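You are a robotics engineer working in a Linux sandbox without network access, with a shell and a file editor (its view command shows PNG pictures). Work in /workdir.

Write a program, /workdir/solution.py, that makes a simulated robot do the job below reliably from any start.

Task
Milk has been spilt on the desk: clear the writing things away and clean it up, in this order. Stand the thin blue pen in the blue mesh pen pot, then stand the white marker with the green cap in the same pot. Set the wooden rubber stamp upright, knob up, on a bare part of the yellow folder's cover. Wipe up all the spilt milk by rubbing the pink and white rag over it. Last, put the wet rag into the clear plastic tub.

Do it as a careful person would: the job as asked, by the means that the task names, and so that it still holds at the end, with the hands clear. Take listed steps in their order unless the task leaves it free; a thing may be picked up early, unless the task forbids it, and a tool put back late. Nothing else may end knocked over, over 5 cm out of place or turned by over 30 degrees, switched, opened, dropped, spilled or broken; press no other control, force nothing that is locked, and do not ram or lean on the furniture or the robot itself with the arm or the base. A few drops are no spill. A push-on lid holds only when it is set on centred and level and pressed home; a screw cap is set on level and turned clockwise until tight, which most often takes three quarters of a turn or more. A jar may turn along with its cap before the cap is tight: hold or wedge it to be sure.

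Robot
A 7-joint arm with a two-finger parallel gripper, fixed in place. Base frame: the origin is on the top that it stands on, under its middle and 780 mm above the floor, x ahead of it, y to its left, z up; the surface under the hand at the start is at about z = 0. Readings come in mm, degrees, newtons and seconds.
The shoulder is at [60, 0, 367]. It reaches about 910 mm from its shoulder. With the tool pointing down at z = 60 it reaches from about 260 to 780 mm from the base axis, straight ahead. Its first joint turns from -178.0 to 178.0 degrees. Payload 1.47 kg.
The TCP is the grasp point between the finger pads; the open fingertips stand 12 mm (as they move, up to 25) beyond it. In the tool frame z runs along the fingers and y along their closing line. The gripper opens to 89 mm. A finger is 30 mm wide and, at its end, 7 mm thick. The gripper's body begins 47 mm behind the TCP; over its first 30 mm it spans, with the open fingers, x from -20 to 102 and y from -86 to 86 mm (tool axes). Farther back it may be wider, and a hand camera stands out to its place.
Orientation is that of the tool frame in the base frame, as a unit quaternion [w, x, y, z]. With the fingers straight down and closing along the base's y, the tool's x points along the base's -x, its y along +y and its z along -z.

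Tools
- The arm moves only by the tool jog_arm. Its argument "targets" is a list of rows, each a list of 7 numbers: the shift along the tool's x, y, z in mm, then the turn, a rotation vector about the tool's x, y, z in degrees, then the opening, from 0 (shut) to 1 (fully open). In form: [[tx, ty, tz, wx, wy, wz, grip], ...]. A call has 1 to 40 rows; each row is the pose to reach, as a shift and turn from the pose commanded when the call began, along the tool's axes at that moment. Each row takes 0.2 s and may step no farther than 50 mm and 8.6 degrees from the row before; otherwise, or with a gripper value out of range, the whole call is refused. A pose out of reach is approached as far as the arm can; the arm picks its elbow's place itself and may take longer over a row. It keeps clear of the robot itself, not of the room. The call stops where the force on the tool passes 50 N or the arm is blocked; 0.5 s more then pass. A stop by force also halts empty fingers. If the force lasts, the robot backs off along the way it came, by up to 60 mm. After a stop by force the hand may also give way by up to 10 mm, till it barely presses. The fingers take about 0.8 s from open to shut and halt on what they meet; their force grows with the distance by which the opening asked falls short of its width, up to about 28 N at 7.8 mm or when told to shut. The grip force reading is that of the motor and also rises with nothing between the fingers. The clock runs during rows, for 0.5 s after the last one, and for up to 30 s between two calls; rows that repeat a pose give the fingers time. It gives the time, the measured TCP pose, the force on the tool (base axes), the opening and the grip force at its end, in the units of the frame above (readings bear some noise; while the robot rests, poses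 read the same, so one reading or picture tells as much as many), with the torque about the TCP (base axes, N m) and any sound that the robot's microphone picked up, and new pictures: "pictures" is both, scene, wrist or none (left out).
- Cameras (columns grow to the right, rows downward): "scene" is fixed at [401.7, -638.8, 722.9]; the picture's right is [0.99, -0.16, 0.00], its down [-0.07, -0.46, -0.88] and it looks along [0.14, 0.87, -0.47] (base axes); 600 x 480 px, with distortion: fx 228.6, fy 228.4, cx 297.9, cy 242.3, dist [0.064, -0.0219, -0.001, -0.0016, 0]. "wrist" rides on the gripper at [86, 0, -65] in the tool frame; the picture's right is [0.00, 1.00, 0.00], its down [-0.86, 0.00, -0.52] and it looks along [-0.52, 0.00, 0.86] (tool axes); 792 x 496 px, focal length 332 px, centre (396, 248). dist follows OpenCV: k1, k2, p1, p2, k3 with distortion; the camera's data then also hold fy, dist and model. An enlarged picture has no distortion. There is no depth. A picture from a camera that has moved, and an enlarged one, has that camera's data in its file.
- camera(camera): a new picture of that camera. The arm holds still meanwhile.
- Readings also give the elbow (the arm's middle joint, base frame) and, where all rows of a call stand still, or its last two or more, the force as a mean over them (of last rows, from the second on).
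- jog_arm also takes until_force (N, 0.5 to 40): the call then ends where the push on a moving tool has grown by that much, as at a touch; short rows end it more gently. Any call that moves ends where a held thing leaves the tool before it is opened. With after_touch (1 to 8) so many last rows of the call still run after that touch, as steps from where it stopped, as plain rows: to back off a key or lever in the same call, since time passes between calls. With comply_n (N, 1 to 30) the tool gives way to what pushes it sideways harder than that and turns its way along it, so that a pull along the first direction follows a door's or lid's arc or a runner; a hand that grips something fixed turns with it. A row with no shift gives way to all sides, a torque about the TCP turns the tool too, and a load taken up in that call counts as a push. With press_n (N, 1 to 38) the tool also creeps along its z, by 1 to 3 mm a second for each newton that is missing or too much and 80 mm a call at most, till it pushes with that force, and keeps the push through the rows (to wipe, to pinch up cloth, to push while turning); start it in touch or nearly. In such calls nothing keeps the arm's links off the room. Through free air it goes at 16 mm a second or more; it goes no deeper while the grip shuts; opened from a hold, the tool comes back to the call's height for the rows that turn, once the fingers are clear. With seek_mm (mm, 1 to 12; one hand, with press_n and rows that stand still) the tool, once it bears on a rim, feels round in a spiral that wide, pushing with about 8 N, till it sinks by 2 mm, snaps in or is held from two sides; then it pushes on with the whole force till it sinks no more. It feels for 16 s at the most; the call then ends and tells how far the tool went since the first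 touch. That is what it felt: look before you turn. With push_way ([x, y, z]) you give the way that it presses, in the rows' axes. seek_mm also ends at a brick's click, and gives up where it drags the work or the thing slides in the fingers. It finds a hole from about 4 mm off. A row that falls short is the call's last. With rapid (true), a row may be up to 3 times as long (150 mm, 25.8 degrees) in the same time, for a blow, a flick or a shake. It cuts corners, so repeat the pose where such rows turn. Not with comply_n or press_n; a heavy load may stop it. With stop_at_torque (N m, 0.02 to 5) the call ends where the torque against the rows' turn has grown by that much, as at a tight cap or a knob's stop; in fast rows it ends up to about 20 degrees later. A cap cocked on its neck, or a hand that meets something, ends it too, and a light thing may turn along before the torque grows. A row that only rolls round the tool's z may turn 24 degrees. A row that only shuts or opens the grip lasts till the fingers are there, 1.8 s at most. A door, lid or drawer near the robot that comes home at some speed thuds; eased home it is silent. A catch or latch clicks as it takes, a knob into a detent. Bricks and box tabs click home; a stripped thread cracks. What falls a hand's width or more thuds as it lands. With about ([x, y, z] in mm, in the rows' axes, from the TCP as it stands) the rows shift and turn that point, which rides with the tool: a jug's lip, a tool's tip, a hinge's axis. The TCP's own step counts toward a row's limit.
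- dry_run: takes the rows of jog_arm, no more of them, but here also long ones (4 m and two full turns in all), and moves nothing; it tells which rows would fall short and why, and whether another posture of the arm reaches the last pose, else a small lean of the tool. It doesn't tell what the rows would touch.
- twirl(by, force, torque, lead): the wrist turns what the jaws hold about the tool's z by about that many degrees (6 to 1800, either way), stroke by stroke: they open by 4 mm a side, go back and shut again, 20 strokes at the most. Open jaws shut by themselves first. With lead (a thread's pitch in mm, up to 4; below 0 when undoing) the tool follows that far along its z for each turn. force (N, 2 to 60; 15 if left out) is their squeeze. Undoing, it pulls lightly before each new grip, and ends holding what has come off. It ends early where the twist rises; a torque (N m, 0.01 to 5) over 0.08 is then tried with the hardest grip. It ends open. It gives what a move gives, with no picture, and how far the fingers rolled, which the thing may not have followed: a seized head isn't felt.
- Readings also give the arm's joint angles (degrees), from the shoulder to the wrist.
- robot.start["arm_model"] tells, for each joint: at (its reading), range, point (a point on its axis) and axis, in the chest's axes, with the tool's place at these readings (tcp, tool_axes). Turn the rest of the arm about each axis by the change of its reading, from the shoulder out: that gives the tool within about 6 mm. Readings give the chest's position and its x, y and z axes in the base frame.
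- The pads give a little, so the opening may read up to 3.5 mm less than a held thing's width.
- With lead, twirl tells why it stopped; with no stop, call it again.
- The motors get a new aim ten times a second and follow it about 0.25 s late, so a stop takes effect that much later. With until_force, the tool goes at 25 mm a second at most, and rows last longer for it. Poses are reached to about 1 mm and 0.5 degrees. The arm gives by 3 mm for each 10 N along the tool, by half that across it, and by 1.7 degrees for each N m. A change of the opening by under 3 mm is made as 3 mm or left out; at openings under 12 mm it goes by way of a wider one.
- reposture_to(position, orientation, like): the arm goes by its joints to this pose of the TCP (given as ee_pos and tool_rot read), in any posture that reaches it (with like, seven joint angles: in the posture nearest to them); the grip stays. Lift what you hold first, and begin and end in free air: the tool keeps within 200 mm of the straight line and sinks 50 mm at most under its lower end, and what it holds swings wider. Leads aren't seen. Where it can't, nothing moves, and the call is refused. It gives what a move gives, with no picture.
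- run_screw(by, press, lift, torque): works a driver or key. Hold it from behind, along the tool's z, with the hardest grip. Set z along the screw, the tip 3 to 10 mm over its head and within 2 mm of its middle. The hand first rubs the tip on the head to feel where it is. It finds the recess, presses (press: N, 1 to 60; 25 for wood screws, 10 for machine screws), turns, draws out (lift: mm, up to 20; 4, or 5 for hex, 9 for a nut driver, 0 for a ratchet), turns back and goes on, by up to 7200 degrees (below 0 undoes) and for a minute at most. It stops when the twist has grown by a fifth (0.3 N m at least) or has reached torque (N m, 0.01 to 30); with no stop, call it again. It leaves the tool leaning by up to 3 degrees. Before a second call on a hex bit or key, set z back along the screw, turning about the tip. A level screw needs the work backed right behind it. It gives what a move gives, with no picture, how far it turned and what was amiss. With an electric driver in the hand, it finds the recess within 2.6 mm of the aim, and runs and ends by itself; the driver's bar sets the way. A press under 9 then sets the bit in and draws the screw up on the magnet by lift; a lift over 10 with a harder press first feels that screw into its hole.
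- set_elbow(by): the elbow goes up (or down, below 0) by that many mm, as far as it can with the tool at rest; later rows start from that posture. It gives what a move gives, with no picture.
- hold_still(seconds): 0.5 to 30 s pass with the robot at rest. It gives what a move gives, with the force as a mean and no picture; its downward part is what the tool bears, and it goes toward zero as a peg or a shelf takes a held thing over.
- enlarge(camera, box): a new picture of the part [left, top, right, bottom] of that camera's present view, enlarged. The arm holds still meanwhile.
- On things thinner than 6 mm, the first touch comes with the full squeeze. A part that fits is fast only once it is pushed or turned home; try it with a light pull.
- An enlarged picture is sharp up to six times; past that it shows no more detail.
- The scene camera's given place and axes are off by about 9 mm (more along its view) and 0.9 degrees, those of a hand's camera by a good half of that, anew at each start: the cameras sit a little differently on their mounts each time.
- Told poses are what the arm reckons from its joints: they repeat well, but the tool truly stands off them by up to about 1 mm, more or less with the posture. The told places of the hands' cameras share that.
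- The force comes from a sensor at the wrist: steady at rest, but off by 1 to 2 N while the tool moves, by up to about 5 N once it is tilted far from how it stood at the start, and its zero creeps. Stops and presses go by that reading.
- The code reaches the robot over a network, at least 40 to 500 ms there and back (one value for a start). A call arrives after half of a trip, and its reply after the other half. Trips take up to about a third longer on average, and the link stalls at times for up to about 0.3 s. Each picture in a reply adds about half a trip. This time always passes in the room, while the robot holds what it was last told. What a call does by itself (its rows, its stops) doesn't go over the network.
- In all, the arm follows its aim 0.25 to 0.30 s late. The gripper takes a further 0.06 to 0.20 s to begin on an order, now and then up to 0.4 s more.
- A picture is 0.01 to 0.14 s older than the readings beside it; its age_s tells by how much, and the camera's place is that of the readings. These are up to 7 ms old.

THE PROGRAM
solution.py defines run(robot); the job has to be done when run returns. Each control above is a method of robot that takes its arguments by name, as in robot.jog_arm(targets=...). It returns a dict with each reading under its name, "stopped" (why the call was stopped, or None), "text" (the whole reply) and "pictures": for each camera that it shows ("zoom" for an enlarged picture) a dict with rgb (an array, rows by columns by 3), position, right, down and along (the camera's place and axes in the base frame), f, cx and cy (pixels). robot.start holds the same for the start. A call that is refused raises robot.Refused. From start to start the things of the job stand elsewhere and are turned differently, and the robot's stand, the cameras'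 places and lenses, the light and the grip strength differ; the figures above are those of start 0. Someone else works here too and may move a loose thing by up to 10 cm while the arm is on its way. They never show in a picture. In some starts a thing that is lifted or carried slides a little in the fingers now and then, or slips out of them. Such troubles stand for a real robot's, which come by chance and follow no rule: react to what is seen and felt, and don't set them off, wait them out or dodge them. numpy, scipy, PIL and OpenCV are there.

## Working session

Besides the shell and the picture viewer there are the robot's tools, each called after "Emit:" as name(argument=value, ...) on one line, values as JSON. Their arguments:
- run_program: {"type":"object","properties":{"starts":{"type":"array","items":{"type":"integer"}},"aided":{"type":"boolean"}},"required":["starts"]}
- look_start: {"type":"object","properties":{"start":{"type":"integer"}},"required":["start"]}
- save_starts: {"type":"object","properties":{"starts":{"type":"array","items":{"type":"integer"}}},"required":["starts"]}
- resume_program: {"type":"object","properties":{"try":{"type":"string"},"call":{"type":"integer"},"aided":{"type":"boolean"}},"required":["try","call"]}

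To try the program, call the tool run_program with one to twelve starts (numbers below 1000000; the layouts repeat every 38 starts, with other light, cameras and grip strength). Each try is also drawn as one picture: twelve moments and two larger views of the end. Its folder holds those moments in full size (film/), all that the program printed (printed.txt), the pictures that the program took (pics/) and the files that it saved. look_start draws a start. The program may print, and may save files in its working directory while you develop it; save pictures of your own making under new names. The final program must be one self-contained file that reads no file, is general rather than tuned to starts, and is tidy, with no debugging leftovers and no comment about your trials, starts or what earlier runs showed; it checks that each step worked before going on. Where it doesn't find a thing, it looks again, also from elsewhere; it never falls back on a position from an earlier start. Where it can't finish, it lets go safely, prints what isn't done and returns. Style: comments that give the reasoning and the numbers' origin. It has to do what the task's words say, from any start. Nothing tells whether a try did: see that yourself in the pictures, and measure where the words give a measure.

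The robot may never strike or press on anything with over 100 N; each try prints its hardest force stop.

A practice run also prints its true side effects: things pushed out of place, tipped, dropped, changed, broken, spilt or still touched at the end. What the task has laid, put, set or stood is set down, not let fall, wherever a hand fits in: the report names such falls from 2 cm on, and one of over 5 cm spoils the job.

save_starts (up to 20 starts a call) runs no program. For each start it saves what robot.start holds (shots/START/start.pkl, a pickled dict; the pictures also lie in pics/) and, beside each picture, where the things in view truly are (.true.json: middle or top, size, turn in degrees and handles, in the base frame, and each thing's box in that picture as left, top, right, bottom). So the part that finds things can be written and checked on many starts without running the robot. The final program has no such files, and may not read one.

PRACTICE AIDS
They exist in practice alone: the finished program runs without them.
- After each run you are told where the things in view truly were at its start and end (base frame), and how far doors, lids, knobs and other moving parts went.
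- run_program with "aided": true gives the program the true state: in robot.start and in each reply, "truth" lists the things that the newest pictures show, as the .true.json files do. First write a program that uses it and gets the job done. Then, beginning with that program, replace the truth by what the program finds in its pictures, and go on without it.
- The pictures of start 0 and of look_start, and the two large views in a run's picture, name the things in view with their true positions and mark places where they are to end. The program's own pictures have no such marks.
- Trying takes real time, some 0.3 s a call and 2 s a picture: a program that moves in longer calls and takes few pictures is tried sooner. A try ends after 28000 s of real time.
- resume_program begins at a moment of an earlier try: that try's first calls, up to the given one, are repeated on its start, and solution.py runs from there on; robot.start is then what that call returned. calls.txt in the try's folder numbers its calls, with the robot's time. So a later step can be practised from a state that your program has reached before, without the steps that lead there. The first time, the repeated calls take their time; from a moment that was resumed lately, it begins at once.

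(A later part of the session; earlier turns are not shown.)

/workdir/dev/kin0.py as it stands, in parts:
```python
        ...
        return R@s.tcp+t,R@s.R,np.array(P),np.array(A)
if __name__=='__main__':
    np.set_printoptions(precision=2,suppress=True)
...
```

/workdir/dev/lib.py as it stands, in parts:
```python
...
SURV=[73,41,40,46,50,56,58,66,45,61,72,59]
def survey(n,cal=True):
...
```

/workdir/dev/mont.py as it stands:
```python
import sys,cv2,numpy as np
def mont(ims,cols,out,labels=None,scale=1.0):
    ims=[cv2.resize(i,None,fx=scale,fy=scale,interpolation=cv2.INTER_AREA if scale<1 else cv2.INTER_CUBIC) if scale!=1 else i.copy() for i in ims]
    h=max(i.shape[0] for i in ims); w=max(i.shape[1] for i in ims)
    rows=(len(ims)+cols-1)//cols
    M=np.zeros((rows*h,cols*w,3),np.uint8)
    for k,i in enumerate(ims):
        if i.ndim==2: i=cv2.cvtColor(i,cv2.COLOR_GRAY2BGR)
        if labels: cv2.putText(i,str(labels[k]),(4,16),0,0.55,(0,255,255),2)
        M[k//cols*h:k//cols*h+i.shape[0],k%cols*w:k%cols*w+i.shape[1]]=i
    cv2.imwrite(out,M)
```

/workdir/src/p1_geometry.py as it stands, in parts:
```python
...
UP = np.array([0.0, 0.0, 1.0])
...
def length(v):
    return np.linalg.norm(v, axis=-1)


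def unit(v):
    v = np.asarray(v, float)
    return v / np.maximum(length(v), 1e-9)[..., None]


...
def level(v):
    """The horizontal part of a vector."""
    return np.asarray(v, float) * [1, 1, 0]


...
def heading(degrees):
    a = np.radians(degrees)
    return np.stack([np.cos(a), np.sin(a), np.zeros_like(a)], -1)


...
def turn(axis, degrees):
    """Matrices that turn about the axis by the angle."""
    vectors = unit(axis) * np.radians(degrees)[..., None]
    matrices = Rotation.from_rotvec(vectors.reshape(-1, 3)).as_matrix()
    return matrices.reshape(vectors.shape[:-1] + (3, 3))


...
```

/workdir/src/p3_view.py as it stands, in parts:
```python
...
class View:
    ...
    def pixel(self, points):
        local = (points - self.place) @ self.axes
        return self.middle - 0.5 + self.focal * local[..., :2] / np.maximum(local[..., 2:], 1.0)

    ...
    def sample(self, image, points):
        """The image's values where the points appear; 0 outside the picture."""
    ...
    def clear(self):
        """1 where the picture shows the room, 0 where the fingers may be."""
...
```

```bash
cd /workdir && cat src/p2_arm.py src/p3_view.py dev/lib.py dev/x_survey.py
```

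```text
# ----------------------------------------------------------------------------------
# Moving the arm
# ----------------------------------------------------------------------------------

# The robot's own stand, measured in wrist pictures: a raised plate on a round foot,
# the arm's column, and a pole behind it.
STAND = [block(np.array([0.0, 53.0, 82.0]), np.eye(3), np.array([135.0, 176.0, 16.0])),
         drum(np.zeros(3), 115, 70), drum(SHOULDER, 64, 112), drum(SHOULDER, 55, 300),
         drum(np.array([-104.0, 179.0]), 35, 1200)]
NO_LOAD = np.zeros((0, 4))


class Arm:
    """The robot's tools, spoken to in base-frame poses and in millimetres of opening."""

    def __init__(self, robot):
        self.robot = robot
        self.reply = robot.start
        self.opening = FULL_OPENING      # as last asked
        self.load = NO_LOAD              # spheres round the held thing, in tool axes

    @property
    def pose(self):
        w, x, y, z = self.reply["tool_rot"]
        return Pose(np.array(self.reply["ee_pos"], float),
                    Rotation.from_quat([x, y, z, w]).as_matrix())

    @property
    def joints(self):
        return np.array(self.reply["joint angles"], float)

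    @property
    def width(self):
        return self.reply["gripper_width"]

    def rows(self, path, speed):
        """jog_arm rows along straight lines through the poses; a row lasts 0.2 s."""
        origin = before = self.pose
        rows = []
        for pose in path:
            shift = pose.pos - before.pos
            spin = Rotation.from_matrix(before.rot.T @ pose.rot).as_rotvec()
            count = max(1, math.ceil(max(length(shift) / (0.2 * speed),
                                         math.degrees(length(spin)) / 7)))
            for share in np.arange(1, count + 1) / count:
                rot = origin.rot.T @ before.rot @ Rotation.from_rotvec(share * spin).as_matrix()
                rows.append([*(before.pos + share * shift - origin.pos) @ origin.rot,
                             *Rotation.from_matrix(rot).as_rotvec(degrees=True),
                             self.opening / FULL_OPENING])
            before = pose
        return np.array(rows).tolist()

    def follow(self, *path, speed=170, **options):
        """Moves through the poses, which must fit one call; tells whether nothing stopped it."""
        rows = self.rows(path, speed)
        self.reply = self.robot.jog_arm(targets=rows[:40], **options)
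        return len(rows) <= 40 and not self.reply["stopped"]

    def can_follow(self, *path):
        reply = self.robot.dry_run(targets=self.rows(path, 240)[:40])
        return "would fall short" not in reply

    def move_by(self, shift, **options):
        return self.follow(shifted(self.pose, shift), **options)

    def set_jaws(self, opening):
        self.opening = min(opening, FULL_OPENING)
        self.reply = self.robot.jog_arm(targets=[[0] * 6 + [self.opening / FULL_OPENING]])

    def rest(self, seconds=0.5):
        """Waits, and gives the mean force on the tool."""
        self.reply = self.robot.hold_still(seconds=seconds)
        return np.array(self.reply["ft_force"], float)

    def way_gap(self, postures, solids):
        """The least clearance of arm, hand and load as the joints go through the postures."""
        joints = np.vstack([np.linspace(a, b, 16) for a, b in zip(postures, postures[1:])])
        poses, links = forward(joints)
        spheres = np.vstack([finger_spheres(self.width), BODY_SPHERES, self.load])
        return np.minimum(gap(solids + [desk], place_spheres(poses, spheres), spheres[:, 3]),
                          gap(solids + [desk], links, LINK_RADII)).min()

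    def travel(self, goal, solids):
        """Goes to a posture by the joints, with the shoulder raised on the way where need be.

        Tells whether there was a way.
        """
        start, raised = self.joints, np.array([0, -1, 0, 0, 0, 0, 0])
        ways = [[start, goal]]
        for lift in (8, 16, 26, 38):
            ways += [[start, start + share * (goal - start) + lift * raised, goal]
                     for share in (0.5, 0.25, 0.75)]
            ways += [[start, start + lift * raised, goal + lift * raised, goal]]
        enough = min(30, self.way_gap([start, start], solids), self.way_gap([goal, goal], solids))
        best, best_gap = None, min(enough, 4) - 2
        for way in ways:
            clearance = self.way_gap(way, solids)
            if clearance > best_gap + (0 if best is None else 4):
                best, best_gap = way, clearance
            if best_gap > enough - 4:
                break
        return best is not None and all(map(self.take_posture, best[1:]))

    def take_posture(self, joints):
        """One reposture_to call; False where the robot refuses it."""
        pose = pick(forward([joints])[0], 0)
        x, y, z, w = Rotation.from_matrix(pose.rot).as_quat().tolist()
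        try:
            self.reply = self.robot.reposture_to(position=pose.pos.tolist(),
                                                 orientation=[w, x, y, z], like=joints.tolist())
        except self.robot.Refused:
            return False
        if self.reply["stopped"]:
            raise Trouble("the arm was stopped on its way: " + self.reply["stopped"])
        return True


# ----------------------------------------------------------------------------------
# Pictures
# ----------------------------------------------------------------------------------

class Chart:
    """A square grid laid over the desk, for redrawing pictures as seen from straight above."""

    def __init__(self, centre, half, step):
        self.step = step
        self.corner = level(centre) - [half, half, 0]
        ticks = np.arange(0, 2 * half + step / 2, step)
        x, y = np.meshgrid(ticks, ticks)
        self.points = self.corner + np.stack([x, y, np.zeros_like(x)], -1)

    def point(self, column, row):
        return self.corner + self.step * np.stack([column, row, np.zeros_like(row)], -1)

    def cell(self, points):
        return (points - self.corner)[..., :2] / self.step

    def disc(self, diameter):
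        size = 2 * round(diameter / self.step / 2) + 1
        return cv2.getStructuringElement(cv2.MORPH_ELLIPSE, (size, size))


class View:
    """One wrist picture with its camera, and a mask of where no finger is in the way."""

    def __init__(self, picture, opening):
        self.rgb = np.asarray(picture["rgb"], np.uint8)
        self.focal, self.middle = picture["f"], np.array([picture["cx"], picture["cy"]])
        self.told_axes = np.stack([picture[k] for k in ("right", "down", "along")], -1)
        self.told_place = np.array(picture["position"], float)
        self.opening = opening
        self.remount(np.zeros(6))

    def remount(self, mount):
        """Corrects the told camera by a shift and a turn (degrees) in its own axes."""
        self.place = self.told_place + self.told_axes @ mount[:3]
        self.axes = self.told_axes @ Rotation.from_rotvec(mount[3:], degrees=True).as_matrix()

    def pixel(self, points):
        local = (points - self.place) @ self.axes
        return self.middle - 0.5 + self.focal * local[..., :2] / np.maximum(local[..., 2:], 1.0)

    def ray(self, pixels):
        local = (np.asarray(pixels, float) + 0.5 - self.middle) / self.focal
        return np.concatenate([local, np.ones_like(local[..., :1])], -1) @ self.axes.T

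    def on_plane(self, pixels, z=0.0):
        rays = self.ray(pixels)
        return self.place + rays * (z - self.place[2]) / np.minimum(rays[..., 2:], -1e-3)

    def sample(self, image, points):
        """The image's values where the points appear; 0 outside the picture."""
        pixels = self.pixel(points).astype(np.float32)
        flat = pixels.reshape(-1, 2)
        # cv2.remap wants a map of two dimensions, each below 32767.
        padded = np.resize(flat, (math.ceil(len(flat) / 1024), 1024, 2))
        values = cv2.remap(image, padded, None, cv2.INTER_LINEAR)
        return values.reshape((-1,) + image.shape[2:])[:len(flat)].reshape(
            pixels.shape[:-1] + image.shape[2:])

    def clear(self):
        """1 where the picture shows the room, 0 where the fingers may be."""
        mask = np.ones(self.rgb.shape[:2], np.float32)
        tool_axes = self.told_axes @ CAMERA_AXES.T
        spheres = finger_spheres(self.opening)
        centres = self.told_place + (spheres[:, :3] - CAMERA_PLACE) @ tool_axes.T
        for centre, radius in zip(centres, spheres[:, 3]):
            depth = (centre - self.place) @ self.axes[:, 2]
            cv2.circle(mask, np.round(self.pixel(centre)).astype(int).tolist(),
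                       int(self.focal * (1.25 * radius + 4) / depth), 0.0, -1)
        return mask


def matched_pixels(first, second, chart):
    """Pixels of two views that show the same spots, matched in their redrawn top views."""
    greys, seen = [], True
    for view in (first, second):
        grey = np.log(view.sample(view.rgb.astype(np.float32).mean(2), chart.points) + 8)
        # Taking out the local mean makes the match blind to shadows and exposure.
        grey = cv2.GaussianBlur(grey, (0, 0), 1.0) - cv2.GaussianBlur(grey, (0, 0), 12)
        greys.append(np.clip(128 + 200 * grey, 0, 255).astype(np.uint8))
        seen = seen & (view.sample(view.clear, chart.points) > 0.99)
    seen = cv2.erode(seen.astype(np.uint8), chart.disc(50))
    corners = cv2.goodFeaturesToTrack(greys[0], 250, 0.08, 10, mask=seen, blockSize=9)
    if corners is None:
        return np.zeros((0, 2)), np.zeros((0, 2))
    flow = dict(winSize=(21, 21), maxLevel=2)
    there, found, misfit = cv2.calcOpticalFlowPyrLK(greys[0], greys[1], corners, None, **flow)
    back = cv2.calcOpticalFlowPyrLK(greys[1], greys[0], there, None, **flow)[0]
    good = ((found > 0) & (misfit < 14) & (length(back - corners) < 0.4))[:, 0]
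    return (first.pixel(chart.point(*corners[good, 0].T)),
            second.pixel(chart.point(*there[good, 0].T)))


def calibrate(views, centre):
    """The camera's mounting error: the one that makes all views agree on the desk's pattern."""
    chart = Chart(centre, 480, 1.5)
    pairs = [(a, b, *matched_pixels(a, b, chart)) for a, b in itertools.combinations(views, 2)]

    def misfit(mount):
        for view in views:
            view.remount(mount)
        errors = [(a.on_plane(in_a) - b.on_plane(in_b))[:, :2].ravel() for a, b, in_a, in_b in pairs]
        # The stated error (about 5 mm, 0.5 degrees) holds the fit where matches are few.
        return np.concatenate(errors + [mount / [5, 5, 5, 0.5, 0.5, 0.5]])

    mount = np.zeros(6)
    # Matches on things above the desk disagree; a narrowing robust loss drops them.
    for scale in (4.0, 1.2, 0.5):
        mount = optimize.least_squares(misfit, mount, loss="cauchy", f_scale=scale,
                                       x_scale=[1, 1, 1, 0.1, 0.1, 0.1], max_nfev=25).x
    agreeing = int((np.abs(misfit(mount)) < 1).sum() / 2)
    return mount, agreeing
import glob,pickle,time,os,sys
sys.path.insert(0,'/workdir/dev')
from mont import mont
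_src=''.join(open(f).read() for f in sorted(glob.glob('/workdir/src/p*.py')))
open('/workdir/tmp/all.py','w').write(_src)
exec(compile(_src,'/workdir/tmp/all.py','exec'))
np.set_printoptions(precision=2,suppress=True,linewidth=170)
SURV=[73,41,40,46,50,56,58,66,45,61,72,59]
def survey(n,cal=True):
    T,P=pickle.load(open(f'/workdir/runs/009_start{n}/survey.pkl','rb'))
    V=[]
    for p in P:
        if V and length(V[-1].told_place-p['position'])<3: continue
        V.append(View(p,88.8))
    if cal:
        f=f'/workdir/tmp/cal{n}.npy'
        if not os.path.exists(f): np.save(f,calibrate(V,heading(T['yellow folder']['yaw']-6.)*550)[0])
        for v in V: v.remount(np.load(f))
    return T,V

import pickle
def aim_poses(eye,target,rolls,up):
    d=unit(target-eye); A=frame(CAMERA_AIM,np.array([0,1.,0]))
    R=turn(d,np.array(rolls,float))@frame(d,np.cross(d,up))@A.T
    return Pose(eye-R@CAMERA_PLACE,R)
def run(robot):
    arm=Arm(robot); T={t['name']:t for t in robot.start['truth']}; out=[robot.start['pictures']['wrist']]
    solids=STAND+[lambda p:p[...,2]-150]
    def view(eye,target,roll,up):
        P=aim_poses(np.array(eye,float),np.array(target,float),[roll,roll-15,roll+15,roll-30,roll+30],up)
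        o=rank(np.array([0,1,1,3,3.])+tightness(hand_gap(solids,P,88.8),30),[P],solids,arm.joints)
        if not o: print('none',eye); return
        arm.travel(o[0].joints,solids)
        r=robot.camera(camera='wrist'); out.append(r['pictures']['wrist'])
        for t in r['truth']: T[t['name']]=t
    view([480,0,620],[540,0,0],0,heading(0.))
    az=T['yellow folder']['yaw']-6; Z=turn(UP,az)
    up=heading(az)
    view(Z@[680,130,430],Z@[760,130,0],0,up)
    view(Z@[600,-110,400],Z@[600,0,0],-90,up)
    view(Z@[520,110,400],Z@[500,60,0],0,up)
    view(Z@[450,-80,380],Z@[330,0,0],0,up)
    view(Z@[410,90,360],Z@[250,20,0],0,up)
    pickle.dump((T,out),open('survey.pkl','wb'))
```

```bash
cd /workdir && cat dev/mont.py dev/show.py dev/x_base.py && python3 -c "
import sys; sys.path.insert(0,'dev')
from lib import *
T,V=survey(73)
print(T)
for v in V: print(v.place, v.axes[:,2])
from PIL import Image
ims=[v.rgb for v in V]
rows=[np.hstack(ims[0:2]),np.hstack(ims[2:4]),np.hstack(ims[4:6])]
Image.fromarray(np.vstack(rows)).save('tmp/a.png')
"
```

```text
import sys,cv2,numpy as np
def mont(ims,cols,out,labels=None,scale=1.0):
    ims=[cv2.resize(i,None,fx=scale,fy=scale,interpolation=cv2.INTER_AREA if scale<1 else cv2.INTER_CUBIC) if scale!=1 else i.copy() for i in ims]
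    h=max(i.shape[0] for i in ims); w=max(i.shape[1] for i in ims)
    rows=(len(ims)+cols-1)//cols
    M=np.zeros((rows*h,cols*w,3),np.uint8)
    for k,i in enumerate(ims):
        if i.ndim==2: i=cv2.cvtColor(i,cv2.COLOR_GRAY2BGR)
        if labels: cv2.putText(i,str(labels[k]),(4,16),0,0.55,(0,255,255),2)
        M[k//cols*h:k//cols*h+i.shape[0],k%cols*w:k%cols*w+i.shape[1]]=i
    cv2.imwrite(out,M)
import sys,glob; sys.path.insert(0,'/workdir/dev')
from mont import *
run=sorted(glob.glob(f'/workdir/runs/{sys.argv[1]}*'))[-1]; cols=int(sys.argv[2]); sc=float(sys.argv[3])
f=sorted(glob.glob(run+'/pics/*.png'))
if len(sys.argv)>4:
    a=sys.argv[4:]
    if a[0] in('zoom','wrist','scene'):
        f=[x for x in f if a[0] in x]
        if len(a)>1: f=f[int(a[1]):int(a[2]) if len(a)>2 else None]
    else: f=[x for n in a for x in f if x.split('/')[-1].startswith('%03d'%int(n))]
else: f=f[2:]
mont([cv2.resize(cv2.imread(x),None,fx=sc,fy=sc,interpolation=cv2.INTER_AREA) for x in f],cols,'/workdir/tmp/a.png',[x.split('/')[-1][:-4] for x in f])
print(len(f))
import math, pickle, time
import numpy as np, cv2
from scipy.spatial.transform import Rotation as Ro
def qR(q): return Ro.from_quat([q[1],q[2],q[3],q[0]]).as_matrix()
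def Rq(R):
    x,y,z,w=Ro.from_matrix(R).as_quat(); return [w,x,y,z]
def unit(v): v=np.asarray(v,float); return v/np.linalg.norm(v)
def rot(ax,deg): return Ro.from_rotvec(unit(ax)*np.radians(deg)).as_matrix()
DOWN=np.array([[-1,0,0],[0,1,0],[0,0,-1.]])
def frame(z,y):
    z=unit(z); y=unit(np.asarray(y,float)-np.dot(y,z)*z); return np.c_[np.cross(y,z),y,z]
class X:
    def __init__(s,robot):
        s.r=robot; s.last=robot.start; s.grip=min(1.0,robot.start['gripper_width']/88.8); s.n=0; s.saved=[]
    @property
    def p(s): return np.array(s.last['ee_pos'],float)
    @property
    def R(s): return qR(s.last['tool_rot'])
    def note(s,r,tag=''):
        s.last=r
        print(tag,'t',r['t'],'p',r['ee_pos'],'F',r['ft_force'],'T',r['ft_torque'],'w',r['gripper_width'],'gf',r['gripper_force'],'q',r['joint angles'],'STOP' if r['stopped'] else '',r['stopped'] or '', r.get('sound',''))
    def rows(s,way,grip,step=45,turn=8):
        p0,R0=s.p,s.R; rows=[]; pa,Ra=p0,R0
        for p,R in way:
            p=np.asarray(p,float); rv=Ro.from_matrix(Ra.T@R).as_rotvec()
            n=max(1,int(math.ceil(max(np.linalg.norm(p-pa)/step,np.degrees(np.linalg.norm(rv))/turn))))
            for k in range(1,n+1):
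                pk=pa+(p-pa)*k/n; Rk=Ra@Ro.from_rotvec(rv*k/n).as_matrix()
                rows.append([*(R0.T@(pk-p0)),*np.degrees(Ro.from_matrix(R0.T@Rk).as_rotvec()),grip])
            pa,Ra=p,R
        return [[float(v) for v in r] for r in rows]
    def go(s,p,R=None,grip=None,step=45,turn=8,tag='go',**kw):
        if grip is not None: s.grip=grip
        R=s.R if R is None else R
        while True:
            rows=s.rows([(p,R)],s.grip,step,turn)
            r=s.r.jog_arm(targets=rows[:40],**kw); s.note(r,tag)
            if len(rows)<=40 or r['stopped']: return r
    def jaw(s,g,**kw):
        s.grip=g; r=s.r.jog_arm(targets=[[0,0,0,0,0,0,g]]*2,**kw); s.note(r,'jaw'); return r
    def repo(s,p,R,like=None):
        try:
            kw={} if like is None else {'like':[float(v) for v in like]}
            r=s.r.reposture_to(position=[float(v) for v in p],orientation=[float(v) for v in Rq(R)],**kw); s.note(r,'repo'); return r
        except s.r.Refused as e: print('refused',e)
    def pic(s,cam='wrist',box=None):
        r=s.r.camera(camera=cam) if box is None else s.r.enlarge(camera=cam,box=[int(b) for b in box])
        p=list(r['pictures'].values())[0]; return p
    def around(s,pt,half):
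        c=s.r.start['pictures']['scene'] if 'scene' in s.r.start.get('pictures',{}) else s.pic('scene')
        d=np.asarray(pt,float)-c['position']; z=d@c['along']; x=d@c['right']/z; y=d@c['down']/z
        k=c['dist']; r2=x*x+y*y; g=1+k[0]*r2+k[1]*r2*r2
        u=c['cx']+c['f']*x*g; v=c['cy']+c['f']*y*g; h=half*c['f']/z
        H,W=c['rgb'].shape[:2]
        return s.pic('scene',[max(0,u-h),max(0,v-h),min(W,u+h),min(H,v+h)])
def truth(r):
    return {t['name']:t for t in r['truth']} if isinstance(r['truth'],list) else r['truth']
S0=np.array([60.,0,367])
def nrm(v): return v/np.maximum(np.linalg.norm(v,axis=-1,keepdims=True),1e-9)
def dot(a,b): return (a*b).sum(-1,keepdims=True)
def ang(a,b,ax): return np.degrees(np.arctan2(dot(np.cross(a,b),ax),dot(a,b)))[...,0]
def ik(p,R,sign=1,psi=0.):
    p=np.atleast_2d(p).astype(float); R=np.asarray(R).reshape(-1,3,3); a=R[:,:,2]; l1,l2=297.67,351.16
    c=p-247*a-S0; Z=np.array([0,0,1.])
    f=nrm(c); e=sign*nrm(f-dot(f,a)*a)
    for it in range(25):
        d=c-76*e; L=np.linalg.norm(d,axis=1,keepdims=True); u=d/L
        v=nrm(Z-u[:,2:]*u); v=v*np.cos(np.radians(psi))+np.cross(u,v)*np.sin(np.radians(psi))
        A=np.arccos(np.clip((l1**2+L**2-l2**2)/(2*l1*L),-1,1)); B=np.arccos(np.clip((l2**2+L**2-l1**2)/(2*l2*L),-1,1))
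        f=np.cos(B+.2225)*u-np.sin(B+.2225)*v
        e2=sign*nrm(f-dot(f,a)*a); err=np.linalg.norm(e2-e,axis=1); e=nrm(e+0.6*(e2-e))
    n=np.cross(v,u); j3=np.cos(A+.1773)*u+np.sin(A+.1773)*v; h=np.cross(e,a)
    j2=nrm(np.cross(Z,j3)); j2*=np.sign(dot(j2,n))
    q=np.c_[np.degrees(np.arctan2(-j2[:,0],j2[:,1])),ang(Z,j3,j2),ang(j2,n,j3),np.degrees(A+B)[:,0]+22.91,ang(n,h,f),ang(f,a,h),ang(e,R[:,:,0],a)]
    return q,L[:,0],err
def tilted(az,tilt,roll=0):
    "fingers lean toward azimuth az; roll 0 = camera on the upper side"
    return rot([0,0,1],az)@rot([0,1,0],-tilt)@np.diag([1.,-1,-1])@rot([0,0,1],roll)
def tip(w): return math.sqrt(55**2-(w/2-9)**2)-29.9
{'pen': {'name': 'pen', 'centre': [697.0, -78.0, 5.0], 'size': [142.0, 12.0, 10.0], 'yaw': 130.0, 'tilt': 0, 'foot_top_z': [0.0, 10.0]}, 'pen pot': {'name': 'pen pot', 'centre': [416.0, -83.0, 49.0], 'size': [80.0, 80.0, 98.0], 'yaw': 53.0, 'tilt': 0, 'foot_top_z': [0.0, 98.0]}, 'marker pen': {'name': 'marker pen', 'centre': [574.0, 94.0, 9.0], 'size': [135.0, 20.0, 18.0], 'yaw': -44.0, 'tilt': 0, 'foot_top_z': [0.0, 18.0]}, 'rubber stamp': {'name': 'rubber stamp', 'centre': [157.0, -10.0, 39.0], 'size': [62.0, 32.0, 78.0], 'yaw': 82.0, 'tilt': 0, 'foot_top_z': [0.0, 78.0], 'handles': [[157.0, -10.0, 61.0]]}, 'yellow folder': {'name': 'yellow folder', 'centre': [553.0, 370.0, 25.0], 'size': [350.0, 249.0, 1.0], 'yaw': 6.0, 'tilt': 6, 'foot_top_z': [11.0, 40.0]}, 'pink rag': {'name': 'pink rag', 'centre': [817.0, 219.0, 8.0], 'corners': [[892.0, 296.0, 5.0], [740.0, 297.0, 1.0], [751.0, 137.0, 1.0], [883.0, 173.0, 13.0]], 'top_z': 28.0, 'own_corners': [[751.0, 137.0, 1.0], [873.0, 185.0, 1.0], [892.0, 296.0, 5.0], [740.0, 297.0, 1.0]], 'lies_open': 0.46}, 'clear tub': {'name': 'clear tub', 'centre': [450.0, 70.0, 30.0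], 'size': [110.0, 160.0, 60.0], 'yaw': 0.0, 'tilt': 0, 'foot_top_z': [0.0, 60.0]}, 'computer case': {'name': 'computer case', 'centre': [275.0, 544.0, 145.0], 'size': [291.0, 93.0, 290.0], 'yaw': -5.0, 'tilt': 0, 'foot_top_z': [0.0, 290.0]}, 'far lead connector': {'name': 'far lead connector', 'centre': [351.0, 349.0, 9.0], 'size': [56.0, 18.0, 55.0], 'yaw': -92.0, 'tilt': 90, 'foot_top_z': [0.0, 18.0]}, 'near video lead plug': {'name': 'near video lead plug', 'centre': [319.0, 337.0, 8.0], 'size': [33.0, 15.0, 49.0], 'yaw': -98.0, 'tilt': 90, 'foot_top_z': [0.0, 15.0]}, 'far lead plug': {'name': 'far lead plug', 'centre': [325.0, 429.0, 20.0], 'size': [42.0, 56.0, 39.0], 'yaw': 150.0, 'tilt': 180, 'foot_top_z': [0.0, 39.0]}, 'far power lead': {'name': 'far power lead', 'centre': [304.0, 420.0, 6.0], 'corners': [[361.0, 462.0, 4.0], [247.0, 447.0, 5.0], [252.0, 375.0, 3.0], [367.0, 402.0, 8.0]], 'top_z': 19.0}, 'small bubble wrap scrap': {'name': 'small bubble wrap scrap', 'centre': [205.0, 315.0, 18.0], 'corners': [[219.0, 368.0, 7.0], [152.0, 331.0, 3.0], [190.0, 261.0, 10.0], [258.0, 296.0, 29.0]], 'top_z': 35.0, 'own_corners': [[190.0, 261.0, 10.0], [258.0, 296.0, 29.0], [219.0, 368.0, 7.0], [152.0, 331.0, 3.0]], 'lies_open': 0.95}, 'near lead connector': {'name': 'near lead connector', 'centre': [232.0, 304.0, 9.0], 'size': [28.0, 18.0, 55.0], 'yaw': -84.0, 'tilt': 90, 'foot_top_z': [0.0, 18.0]}, 'near lead plug': {'name': 'near lead plug', 'centre': [267.0, 259.0, 20.0], 'size': [42.0, 56.0, 39.0], 'yaw': 125.0, 'tilt': 180, 'foot_top_z': [0.0, 39.0]}, 'middle paper sheet': {'name': 'middle paper sheet', 'centre': [485.0, 340.0, 26.0], 'corners': [[567.0, 458.0, 37.0], [373.0, 431.0, 35.0], [402.0, 222.0, 14.0], [596.0, 248.0, 17.0]], 'top_z': 37.0, 'own_corners':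 [[402.0, 222.0, 14.0], [596.0, 248.0, 17.0], [567.0, 458.0, 37.0], [373.0, 431.0, 35.0]], 'lies_open': 1.0}, 'lower blue folder cover': {'name': 'lower blue folder cover', 'centre': [562.0, 324.0, 16.0], 'handles': [[654.0, 446.0, 28.0]], 'moves': 'turns', 'axis': [1.0, 0.07, 0.01], 'pivot': [571.0, 206.0, 4.0], 'now': -0.0, 'shut_open': [0.0, 178.0]}, 'lower blue folder': {'name': 'lower blue folder', 'centre': [563.0, 323.0, 14.0], 'size': [338.0, 240.0, 1.0], 'yaw': 4.0, 'tilt': 6, 'foot_top_z': [0.0, 27.0]}, 'upper blue folder cover': {'name': 'upper blue folder cover', 'centre': [555.0, 339.0, 21.0], 'handles': [[646.0, 461.0, 33.0]], 'moves': 'turns', 'axis': [1.0, 0.08, 0.01], 'pivot': [565.0, 221.0, 8.0], 'now': -0.0, 'shut_open': [0.0, 178.0]}, 'upper blue folder': {'name': 'upper blue folder', 'centre': [556.0, 338.0, 19.0], 'size': [338.0, 240.0, 1.0], 'yaw': 4.0, 'tilt': 6, 'foot_top_z': [5.0, 32.0]}, 'yellow folder cover': {'name': 'yellow folder cover', 'centre': [553.0, 371.0, 27.0], 'handles': [[641.0, 499.0, 40.0]], 'moves': 'turns', 'axis': [1.0, 0.1, 0.01], 'pivot': [565.0, 249.0, 15.0], 'now': -0.0, 'shut_open': [0.0, 178.0]}, 'bottom paper sheet': {'name': 'bottom paper sheet', 'centre': [487.0, 338.0, 25.0], 'corners': [[578.0, 450.0, 36.0], [382.0, 436.0, 35.0], [396.0, 226.0, 14.0], [592.0, 239.0, 15.0]], 'top_z': 36.0, 'own_corners': [[396.0, 226.0, 14.0], [592.0, 239.0, 15.0], [578.0, 450.0, 36.0], [382.0, 436.0, 35.0]], 'lies_open': 1.0}, 'top paper sheet': {'name': 'top paper sheet', 'centre': [485.0, 339.0, 26.0], 'corners': [[572.0, 454.0, 37.0], [377.0, 433.0, 35.0], [399.0, 224.0, 14.0], [594.0, 244.0, 16.0]], 'top_z': 37.0, 'own_corners': [[399.0, 224.0, 14.0], [594.0, 244.0, 16.0], [572.0, 454.0, 37.0], [377.0, 433.0, 35.0]], 'lies_open':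 1.0}, 'keyboard cord': {'name': 'keyboard cord', 'centre': [680.0, 388.0, 9.0], 'corners': [[760.0, 512.0, 13.0], [519.0, 346.0, 4.0], [519.0, 346.0, 4.0], [763.0, 384.0, 20.0]], 'top_z': 21.0}, 'video lead': {'name': 'video lead', 'centre': [446.0, 307.0, 4.0], 'corners': [[188.0, 357.0, 7.0], [188.0, 357.0, 7.0], [677.0, 297.0, 3.0], [681.0, 325.0, 3.0]], 'top_z': 11.0}, 'near power lead': {'name': 'near power lead', 'centre': [246.0, 236.0, 6.0], 'corners': [[185.0, 298.0, 8.0], [187.0, 229.0, 5.0], [293.0, 193.0, 4.0], [306.0, 267.0, 9.0]], 'top_z': 15.0}, 'crumpled plastic bag': {'name': 'crumpled plastic bag', 'centre': [262.0, 246.0, 4.0], 'corners': [[366.0, 330.0, 1.0], [165.0, 335.0, 0.0], [159.0, 159.0, 7.0], [353.0, 156.0, 5.0]], 'top_z': 21.0, 'own_corners': [[159.0, 159.0, 7.0], [348.0, 169.0, 0.0], [366.0, 330.0, 1.0], [166.0, 328.0, 0.0]], 'lies_open': 0.8}}
[241.88 353.23 406.6 ] [ 0.52 -0.   -0.86]
[480.62  -0.72 617.96] [-0.05  0.   -1.  ]
[681.02 130.76 427.68] [ 0.04 -0.   -1.  ]
[ 599.33 -109.41  398.23] [ 0.    0.12 -0.99]
[519.94 109.64 397.39] [-0.19 -0.12 -0.97]
[449.22 -78.81 378.31] [-0.43  0.18 -0.88]
[408.48  88.89 358.21] [-0.53 -0.16 -0.83]
```

View /workdir/tmp/a.png

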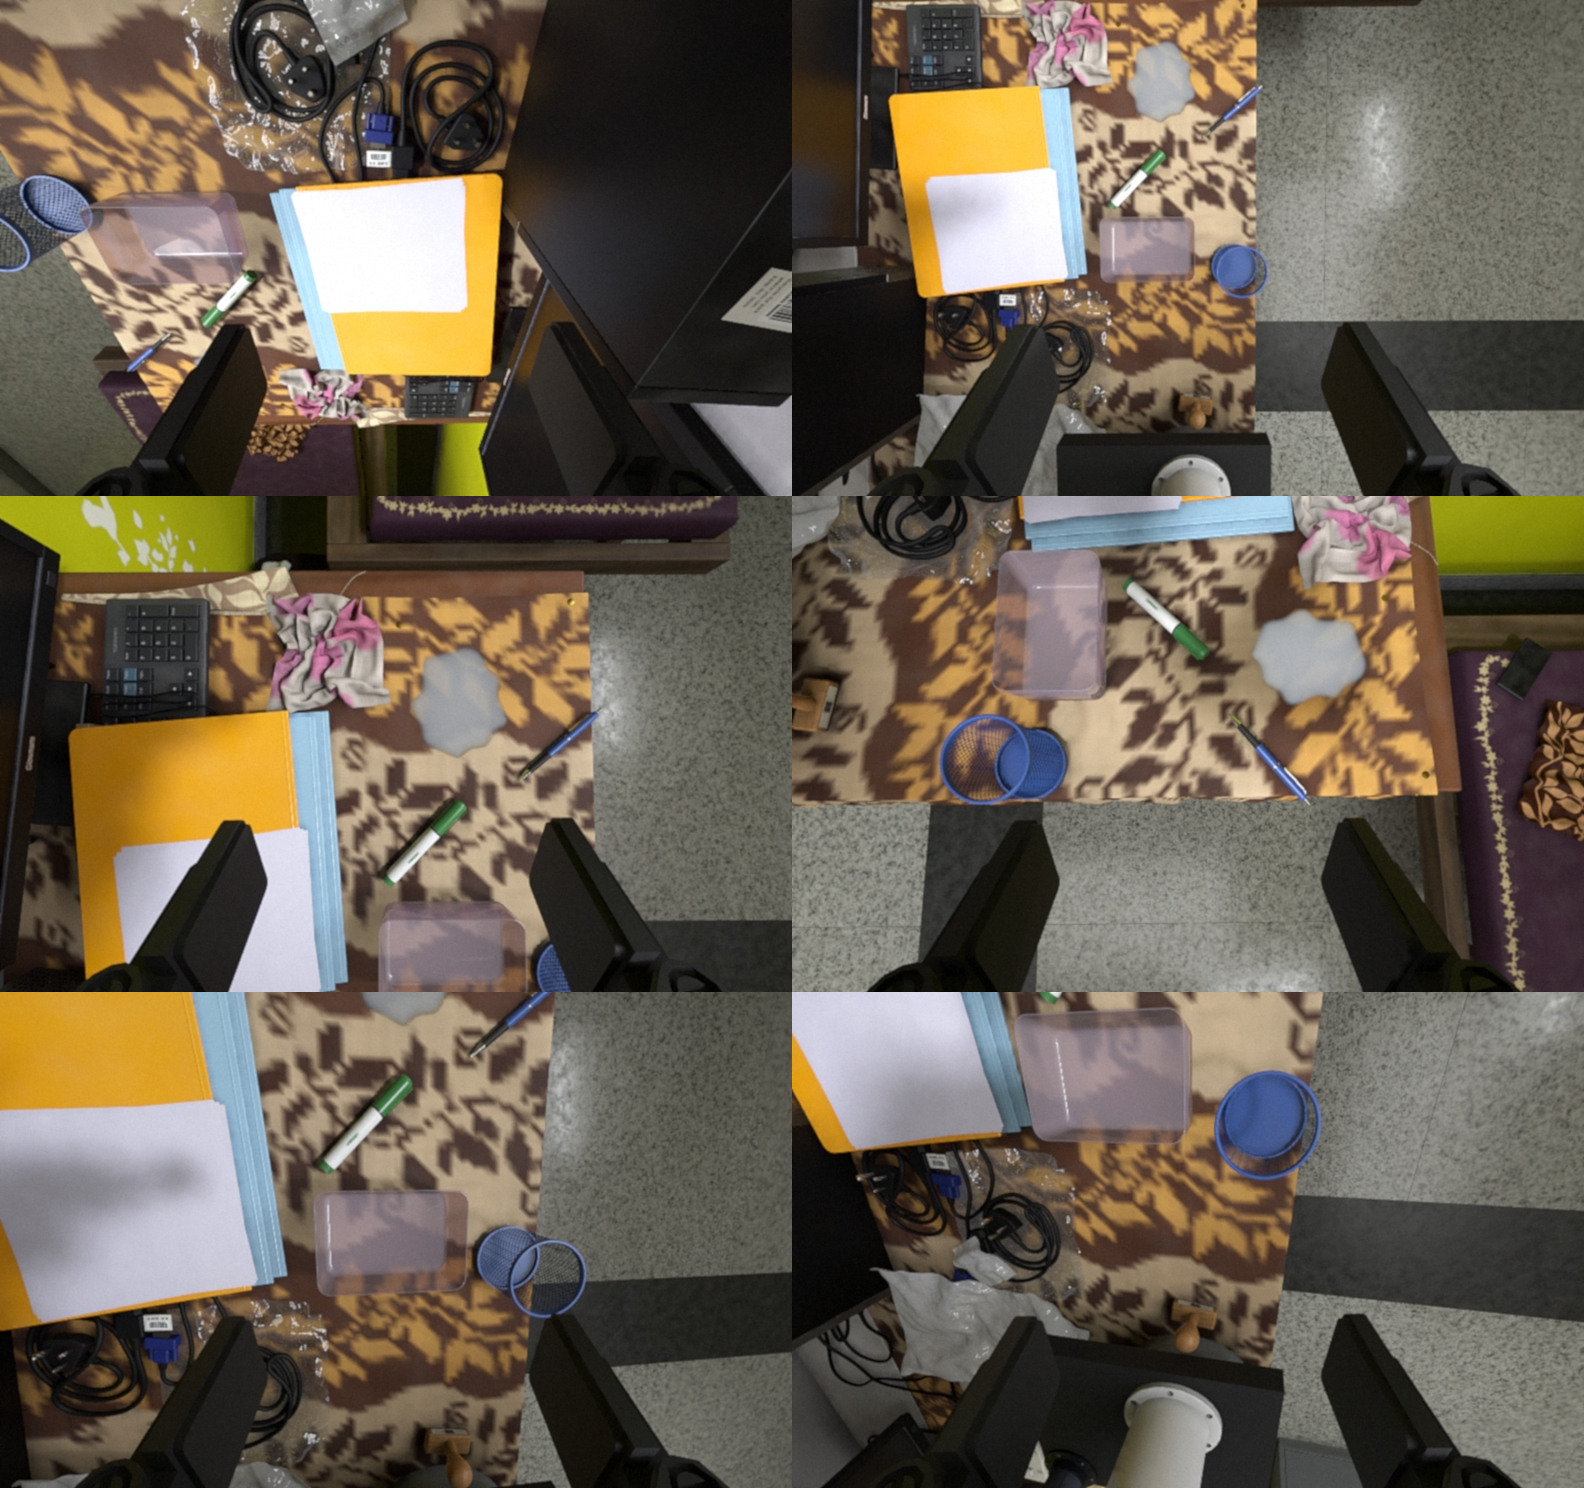

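View /workdir/start0/pics/000_scene.png

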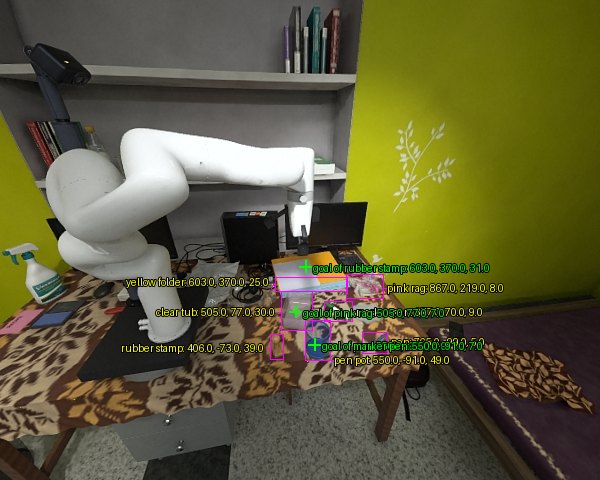

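```bash
cd /workdir && cat > dev/crops.py <<'E'
import sys; sys.path.insert(0,'dev')
from lib import *
name=sys.argv[1]; half=float(sys.argv[2]); S=int(sys.argv[3]); per=int(sys.argv[4])
ims=[];lab=[]
for n in SURV:
    T,V=survey(n)
    c=np.array(T[name]['centre'])
    cand=[]
    for k,v in enumerate(V):
        p=v.pixel(c); d=(c-v.place)@v.axes[:,2]
        if d>0 and 20<p[0]<772 and 20<p[1]<476 and v.clear[int(p[1]),int(p[0])]>0: cand.append((d,k))
    cand.sort()
    for d,k in (cand+cand+cand)[:per]:
        v=V[k]; p=v.pixel(c); h=half*v.focal/d
        M=np.array([[2*h/S,0,p[0]-h],[0,2*h/S,p[1]-h]])
        ims.append(cv2.warpAffine(v.rgb[...,::-1].copy(),M,(S,S),flags=cv2.WARP_INVERSE_MAP|cv2.INTER_CUBIC)); lab.append(f'{n}.{k}')
mont(ims,int(sys.argv[5]),'tmp/a.png',lab)
E
python3 dev/crops.py "rubber stamp" 70 220 3 6
```

```text
(no output)
```

View /workdir/tmp/a.png

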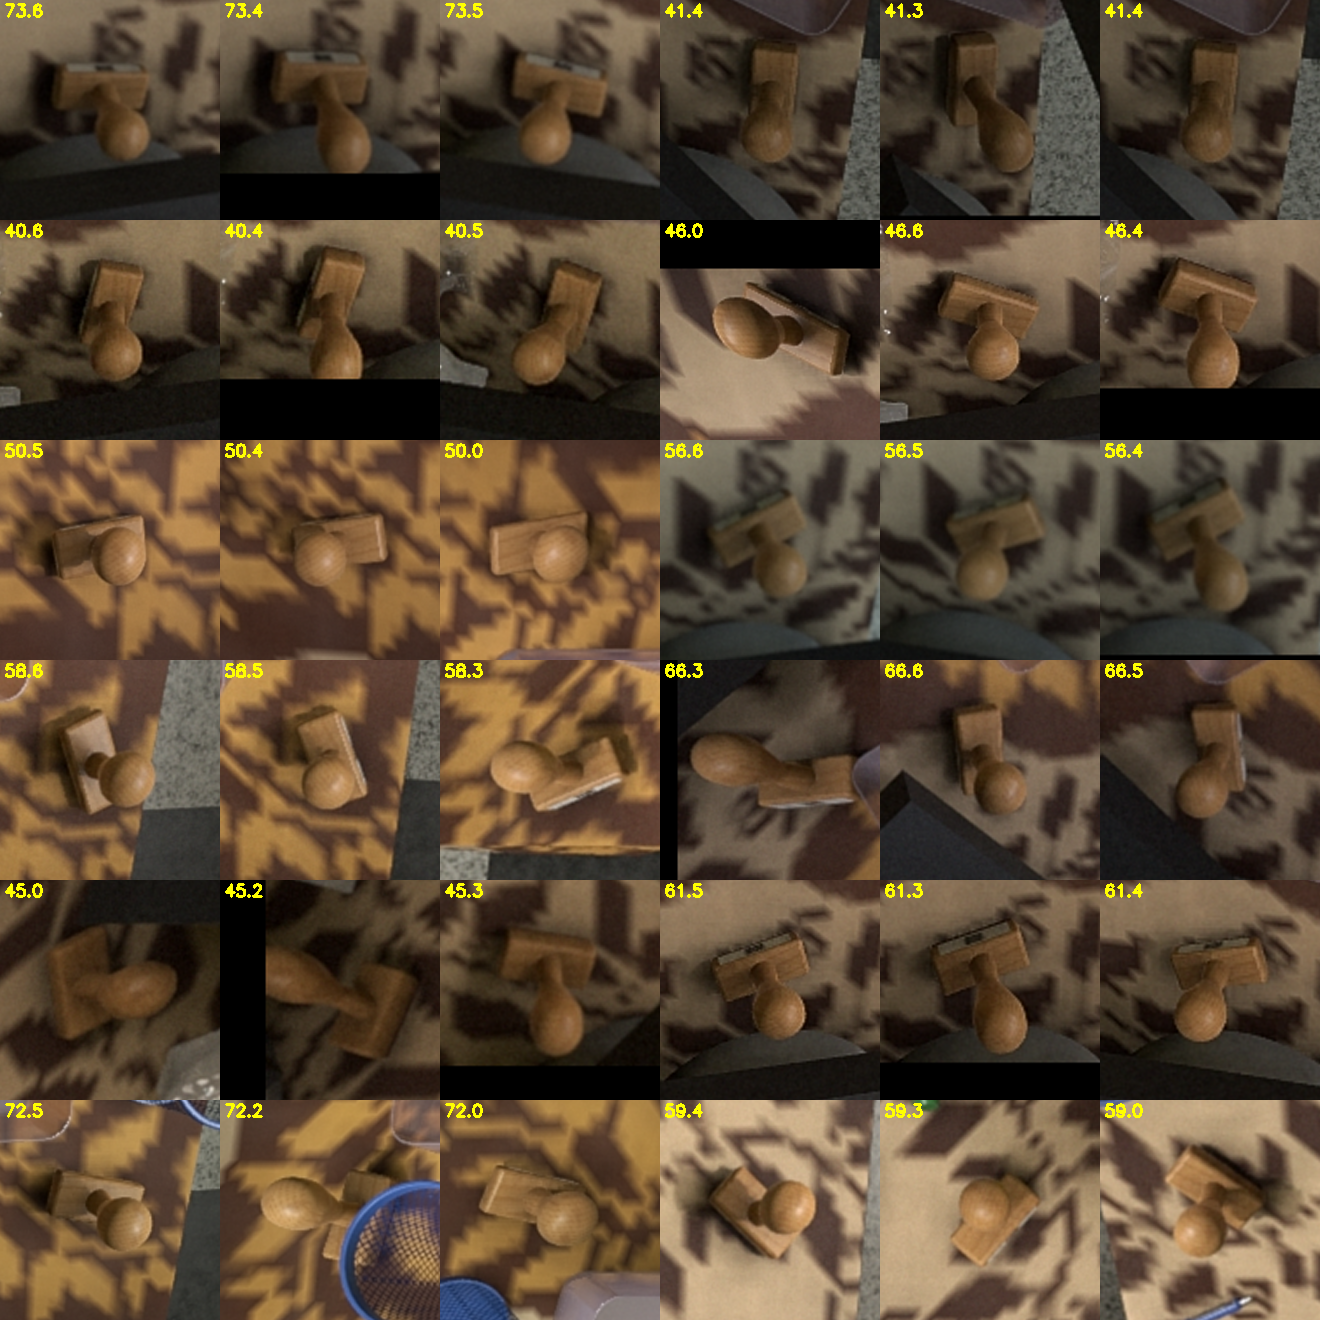

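```bash
cd /workdir && cat > dev/colours.py <<'E'
import sys; sys.path.insert(0,'dev')
from lib import *
def chroma(rgb):
    l=np.log(rgb.astype(np.float32)+2); return np.stack([l[...,0]-l[...,1],l[...,1]-l[...,2],l.mean(-1)],-1)
rng=np.random.default_rng(0)
def parts(T):
    P={}
    f=T['yellow folder']; Z=turn(UP,f['yaw']); fc=np.array(f['centre'])
    def onf(x,y): return fc+np.stack([x,y*np.cos(.105),y*np.sin(.105)+2],-1)@Z.T
    n=300
    P['paper']=onf(rng.uniform(-140,0,n),rng.uniform(-100,50,n))
    P['yellow']=onf(rng.uniform(60,160,n),rng.uniform(-100,100,n))
    P['sky']=onf(rng.uniform(50,160,n),rng.uniform(-155,-135,n))-[0,0,5]
    s=np.array(T['rubber stamp']['handles'][0]); P['wood']=s+unit(rng.normal(size=(n,3)))*11
    p=T['pen']; c=np.array(p['centre']); d=heading(p['yaw'])
    P['penblue']=c+d*rng.uniform(-55,10,n)[:,None]+unit(rng.normal(size=(n,3)))*1.5
    P['pengrip']=c+d*rng.uniform(25,50,n)[:,None]+unit(rng.normal(size=(n,3)))*1.5
    p=T['marker pen']; c=np.array(p['centre']); d=heading(p['yaw'])
    P['green']=c+d*rng.uniform(25,60,n)[:,None]+unit(rng.normal(size=(n,3)))*5
    P['barrel']=c+d*rng.uniform(-50,10,n)[:,None]+unit(rng.normal(size=(n,3)))*5
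    c=level(T['pen pot']['centre']); P['pot']=c+heading(rng.uniform(0,360,n))*rng.uniform(0,30,n)[:,None]
    p=T['clear tub']; c=level(p['centre']); P['tub']=c+np.c_[rng.uniform(-40,40,n),rng.uniform(-60,60,n),np.zeros(n)]@turn(UP,p['yaw']).T
    P['rag']=np.array(T['pink rag']['centre'])+np.c_[rng.uniform(-45,45,n),rng.uniform(-45,45,n),np.zeros(n)]
    D=turn(UP,f['yaw']-6)
    P['milk']=level(fc)+(np.array([217,-325,0])+heading(rng.uniform(0,360,n))*rng.uniform(0,35,n)[:,None])@D.T
    q=level(fc)+np.c_[rng.uniform(-400,320,3000),rng.uniform(-475,-220,3000),np.zeros(3000)]@D.T
    ok=np.ones(len(q),bool)
    for k,r in [('pen',80),('marker pen',80),('pen pot',110),('rubber stamp',80),('clear tub',130)]: ok&=length(level(q-T[k]['centre']))>r
    ok&=length(q-P['milk'].mean(0))>85; ok&=length(q)>170
    P['cloth']=q[ok]
    return P
if __name__=='__main__':
    cols=dict(paper=(200,200,200),yellow=(0,220,255),sky=(255,220,120),wood=(255,255,255),penblue=(255,0,0),pengrip=(90,90,90),green=(0,200,0),barrel=(160,255,160),pot=(255,120,0),tub=(255,0,200),rag=(180,120,255),milk=(0,255,0),cloth=(20,80,170))
    A=np.zeros((800,1000,3),np.uint8);B=np.zeros((800,700,3),np.uint8)
    for g in np.arange(-1,1.3,.2): 
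        cv2.line(A,(int(450+400*g),0),(int(450+400*g),800),(50,50,50)); cv2.line(A,(0,int(500-400*g)),(1000,int(500-400*g)),(50,50,50))
        cv2.putText(A,'%.1f'%g,(int(450+400*g),795),0,.4,(255,255,255)); cv2.putText(A,'%.1f'%g,(0,int(500-400*g)),0,.4,(255,255,255))
    allp={}
    for n in SURV:
        T,V=survey(n); P=parts(T); ws=[]
        for v in V:
            ok=v.sample(v.clear,P['paper'])>.99
            if ok.sum()>50: ws.append(np.median(chroma(v.sample(v.rgb,P['paper'])[ok]),0))
        w=np.median(ws,0); print(n,w,np.ptp(ws,axis=0),np.exp(np.array(ws)[:,2]).round())
        for k in cols:
            for v in V[2:]:
                ok=v.sample(v.clear,P[k])>.99
                allp.setdefault(k,[]).append(chroma(v.sample(v.rgb,P[k])[ok])-w)
    for k in ['cloth']+[k for k in cols if k!='cloth']:
        c=np.vstack(allp[k]); print(k,np.percentile(c,[5,50,95],axis=0).T.round(2).tolist())
        c=c[rng.permutation(len(c))[:6000 if k=='cloth' else 1500]]
        for a,b,l in c:
            cv2.circle(A,(int(450+400*a),int(500-400*b)),0,cols[k],-1)
            cv2.circle(B,(int(300+250*(a+b)/1.4),int(150-250*l)),0,cols[k],-1)
    cv2.imwrite('tmp/a.png',np.hstack([A,B]))
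E
python3 dev/colours.py
```

```text
73 [ 0.   -0.06  5.42] [0.01 0.07 0.32] [256. 248. 185. 204.]
41 [ 0.   -0.08  5.07] [0.01 0.01 0.23] [181. 144. 160.]
40 [ 0.04 -0.    5.33] [0.01 0.01 0.07] [201. 206. 212. 209. 197.]
46 [ 0.03 -0.07  5.49] [0.01 0.05 0.29] [254. 242. 245. 199. 190.]
50 [ 0.04 -0.06  5.32] [0.01 0.01 0.33] [164. 228. 211. 197.]
56 [-0.07 -0.13  5.41] [0.   0.04 0.22] [236. 224. 223. 190. 208.]
58 [ 0.02 -0.04  5.4 ] [0.01 0.01 0.14] [242. 230. 215. 211.]
66 [ 0.02 -0.11  5.21] [0.   0.   0.38] [199. 220. 168. 151.]
45 [0.08 0.02 5.15] [0.01 0.03 0.25] [144. 186. 172.]
61 [ 0.05 -0.04  5.2 ] [0.01 0.02 0.34] [135. 182. 190.]
72 [-0.   -0.03  5.42] [0.01 0.01 0.34] [237. 251. 178. 215.]
59 [ 0.04 -0.04  5.41] [0.01 0.02 0.47] [145. 231. 229. 209. 224.]
cloth [[0.11, 0.27, 0.39], [0.22, 0.3, 0.64], [-1.56, -0.86, -0.22]]
paper [[-0.01, 0.0, 0.02], [-0.01, -0.0, 0.02], [-0.41, -0.06, 0.13]]
yellow [[0.21, 0.32, 0.4], [1.11, 1.45, 2.06], [-1.28, -0.6, -0.37]]
sky [[-0.23, -0.21, -0.19], [-0.06, -0.04, -0.02], [-0.26, -0.1, 0.04]]
wood [[0.22, 0.3, 0.4], [0.36, 0.57, 0.88], [-1.71, -0.89, -0.4]]
penblue [[-0.38, -0.26, -0.1], [-0.46, -0.36, -0.14], [-1.21, -0.7, -0.27]]
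pengrip [[-0.03, 0.01, 0.1], [0.05, 0.09, 0.26], [-2.08, -1.28, -1.02]]
green [[-0.68, -0.61, -0.32], [0.24, 0.64, 0.74], [-1.4, -1.0, -0.5]]
barrel [[-0.11, -0.02, 0.0], [0.06, 0.09, 0.18], [-0.45, -0.01, 0.19]]
pot [[-0.4, -0.27, -0.11], [-0.49, -0.39, -0.19], [-1.25, -0.82, -0.41]]
tub [[0.09, 0.11, 0.18], [-0.01, 0.03, 0.1], [-0.72, -0.52, -0.32]]
rag [[0.03, 0.1, 0.58], [-0.21, 0.09, 0.14], [-0.94, -0.37, -0.08]]
milk [[-0.03, -0.01, 0.01], [0.05, 0.07, 0.09], [-0.4, -0.24, -0.11]]
```

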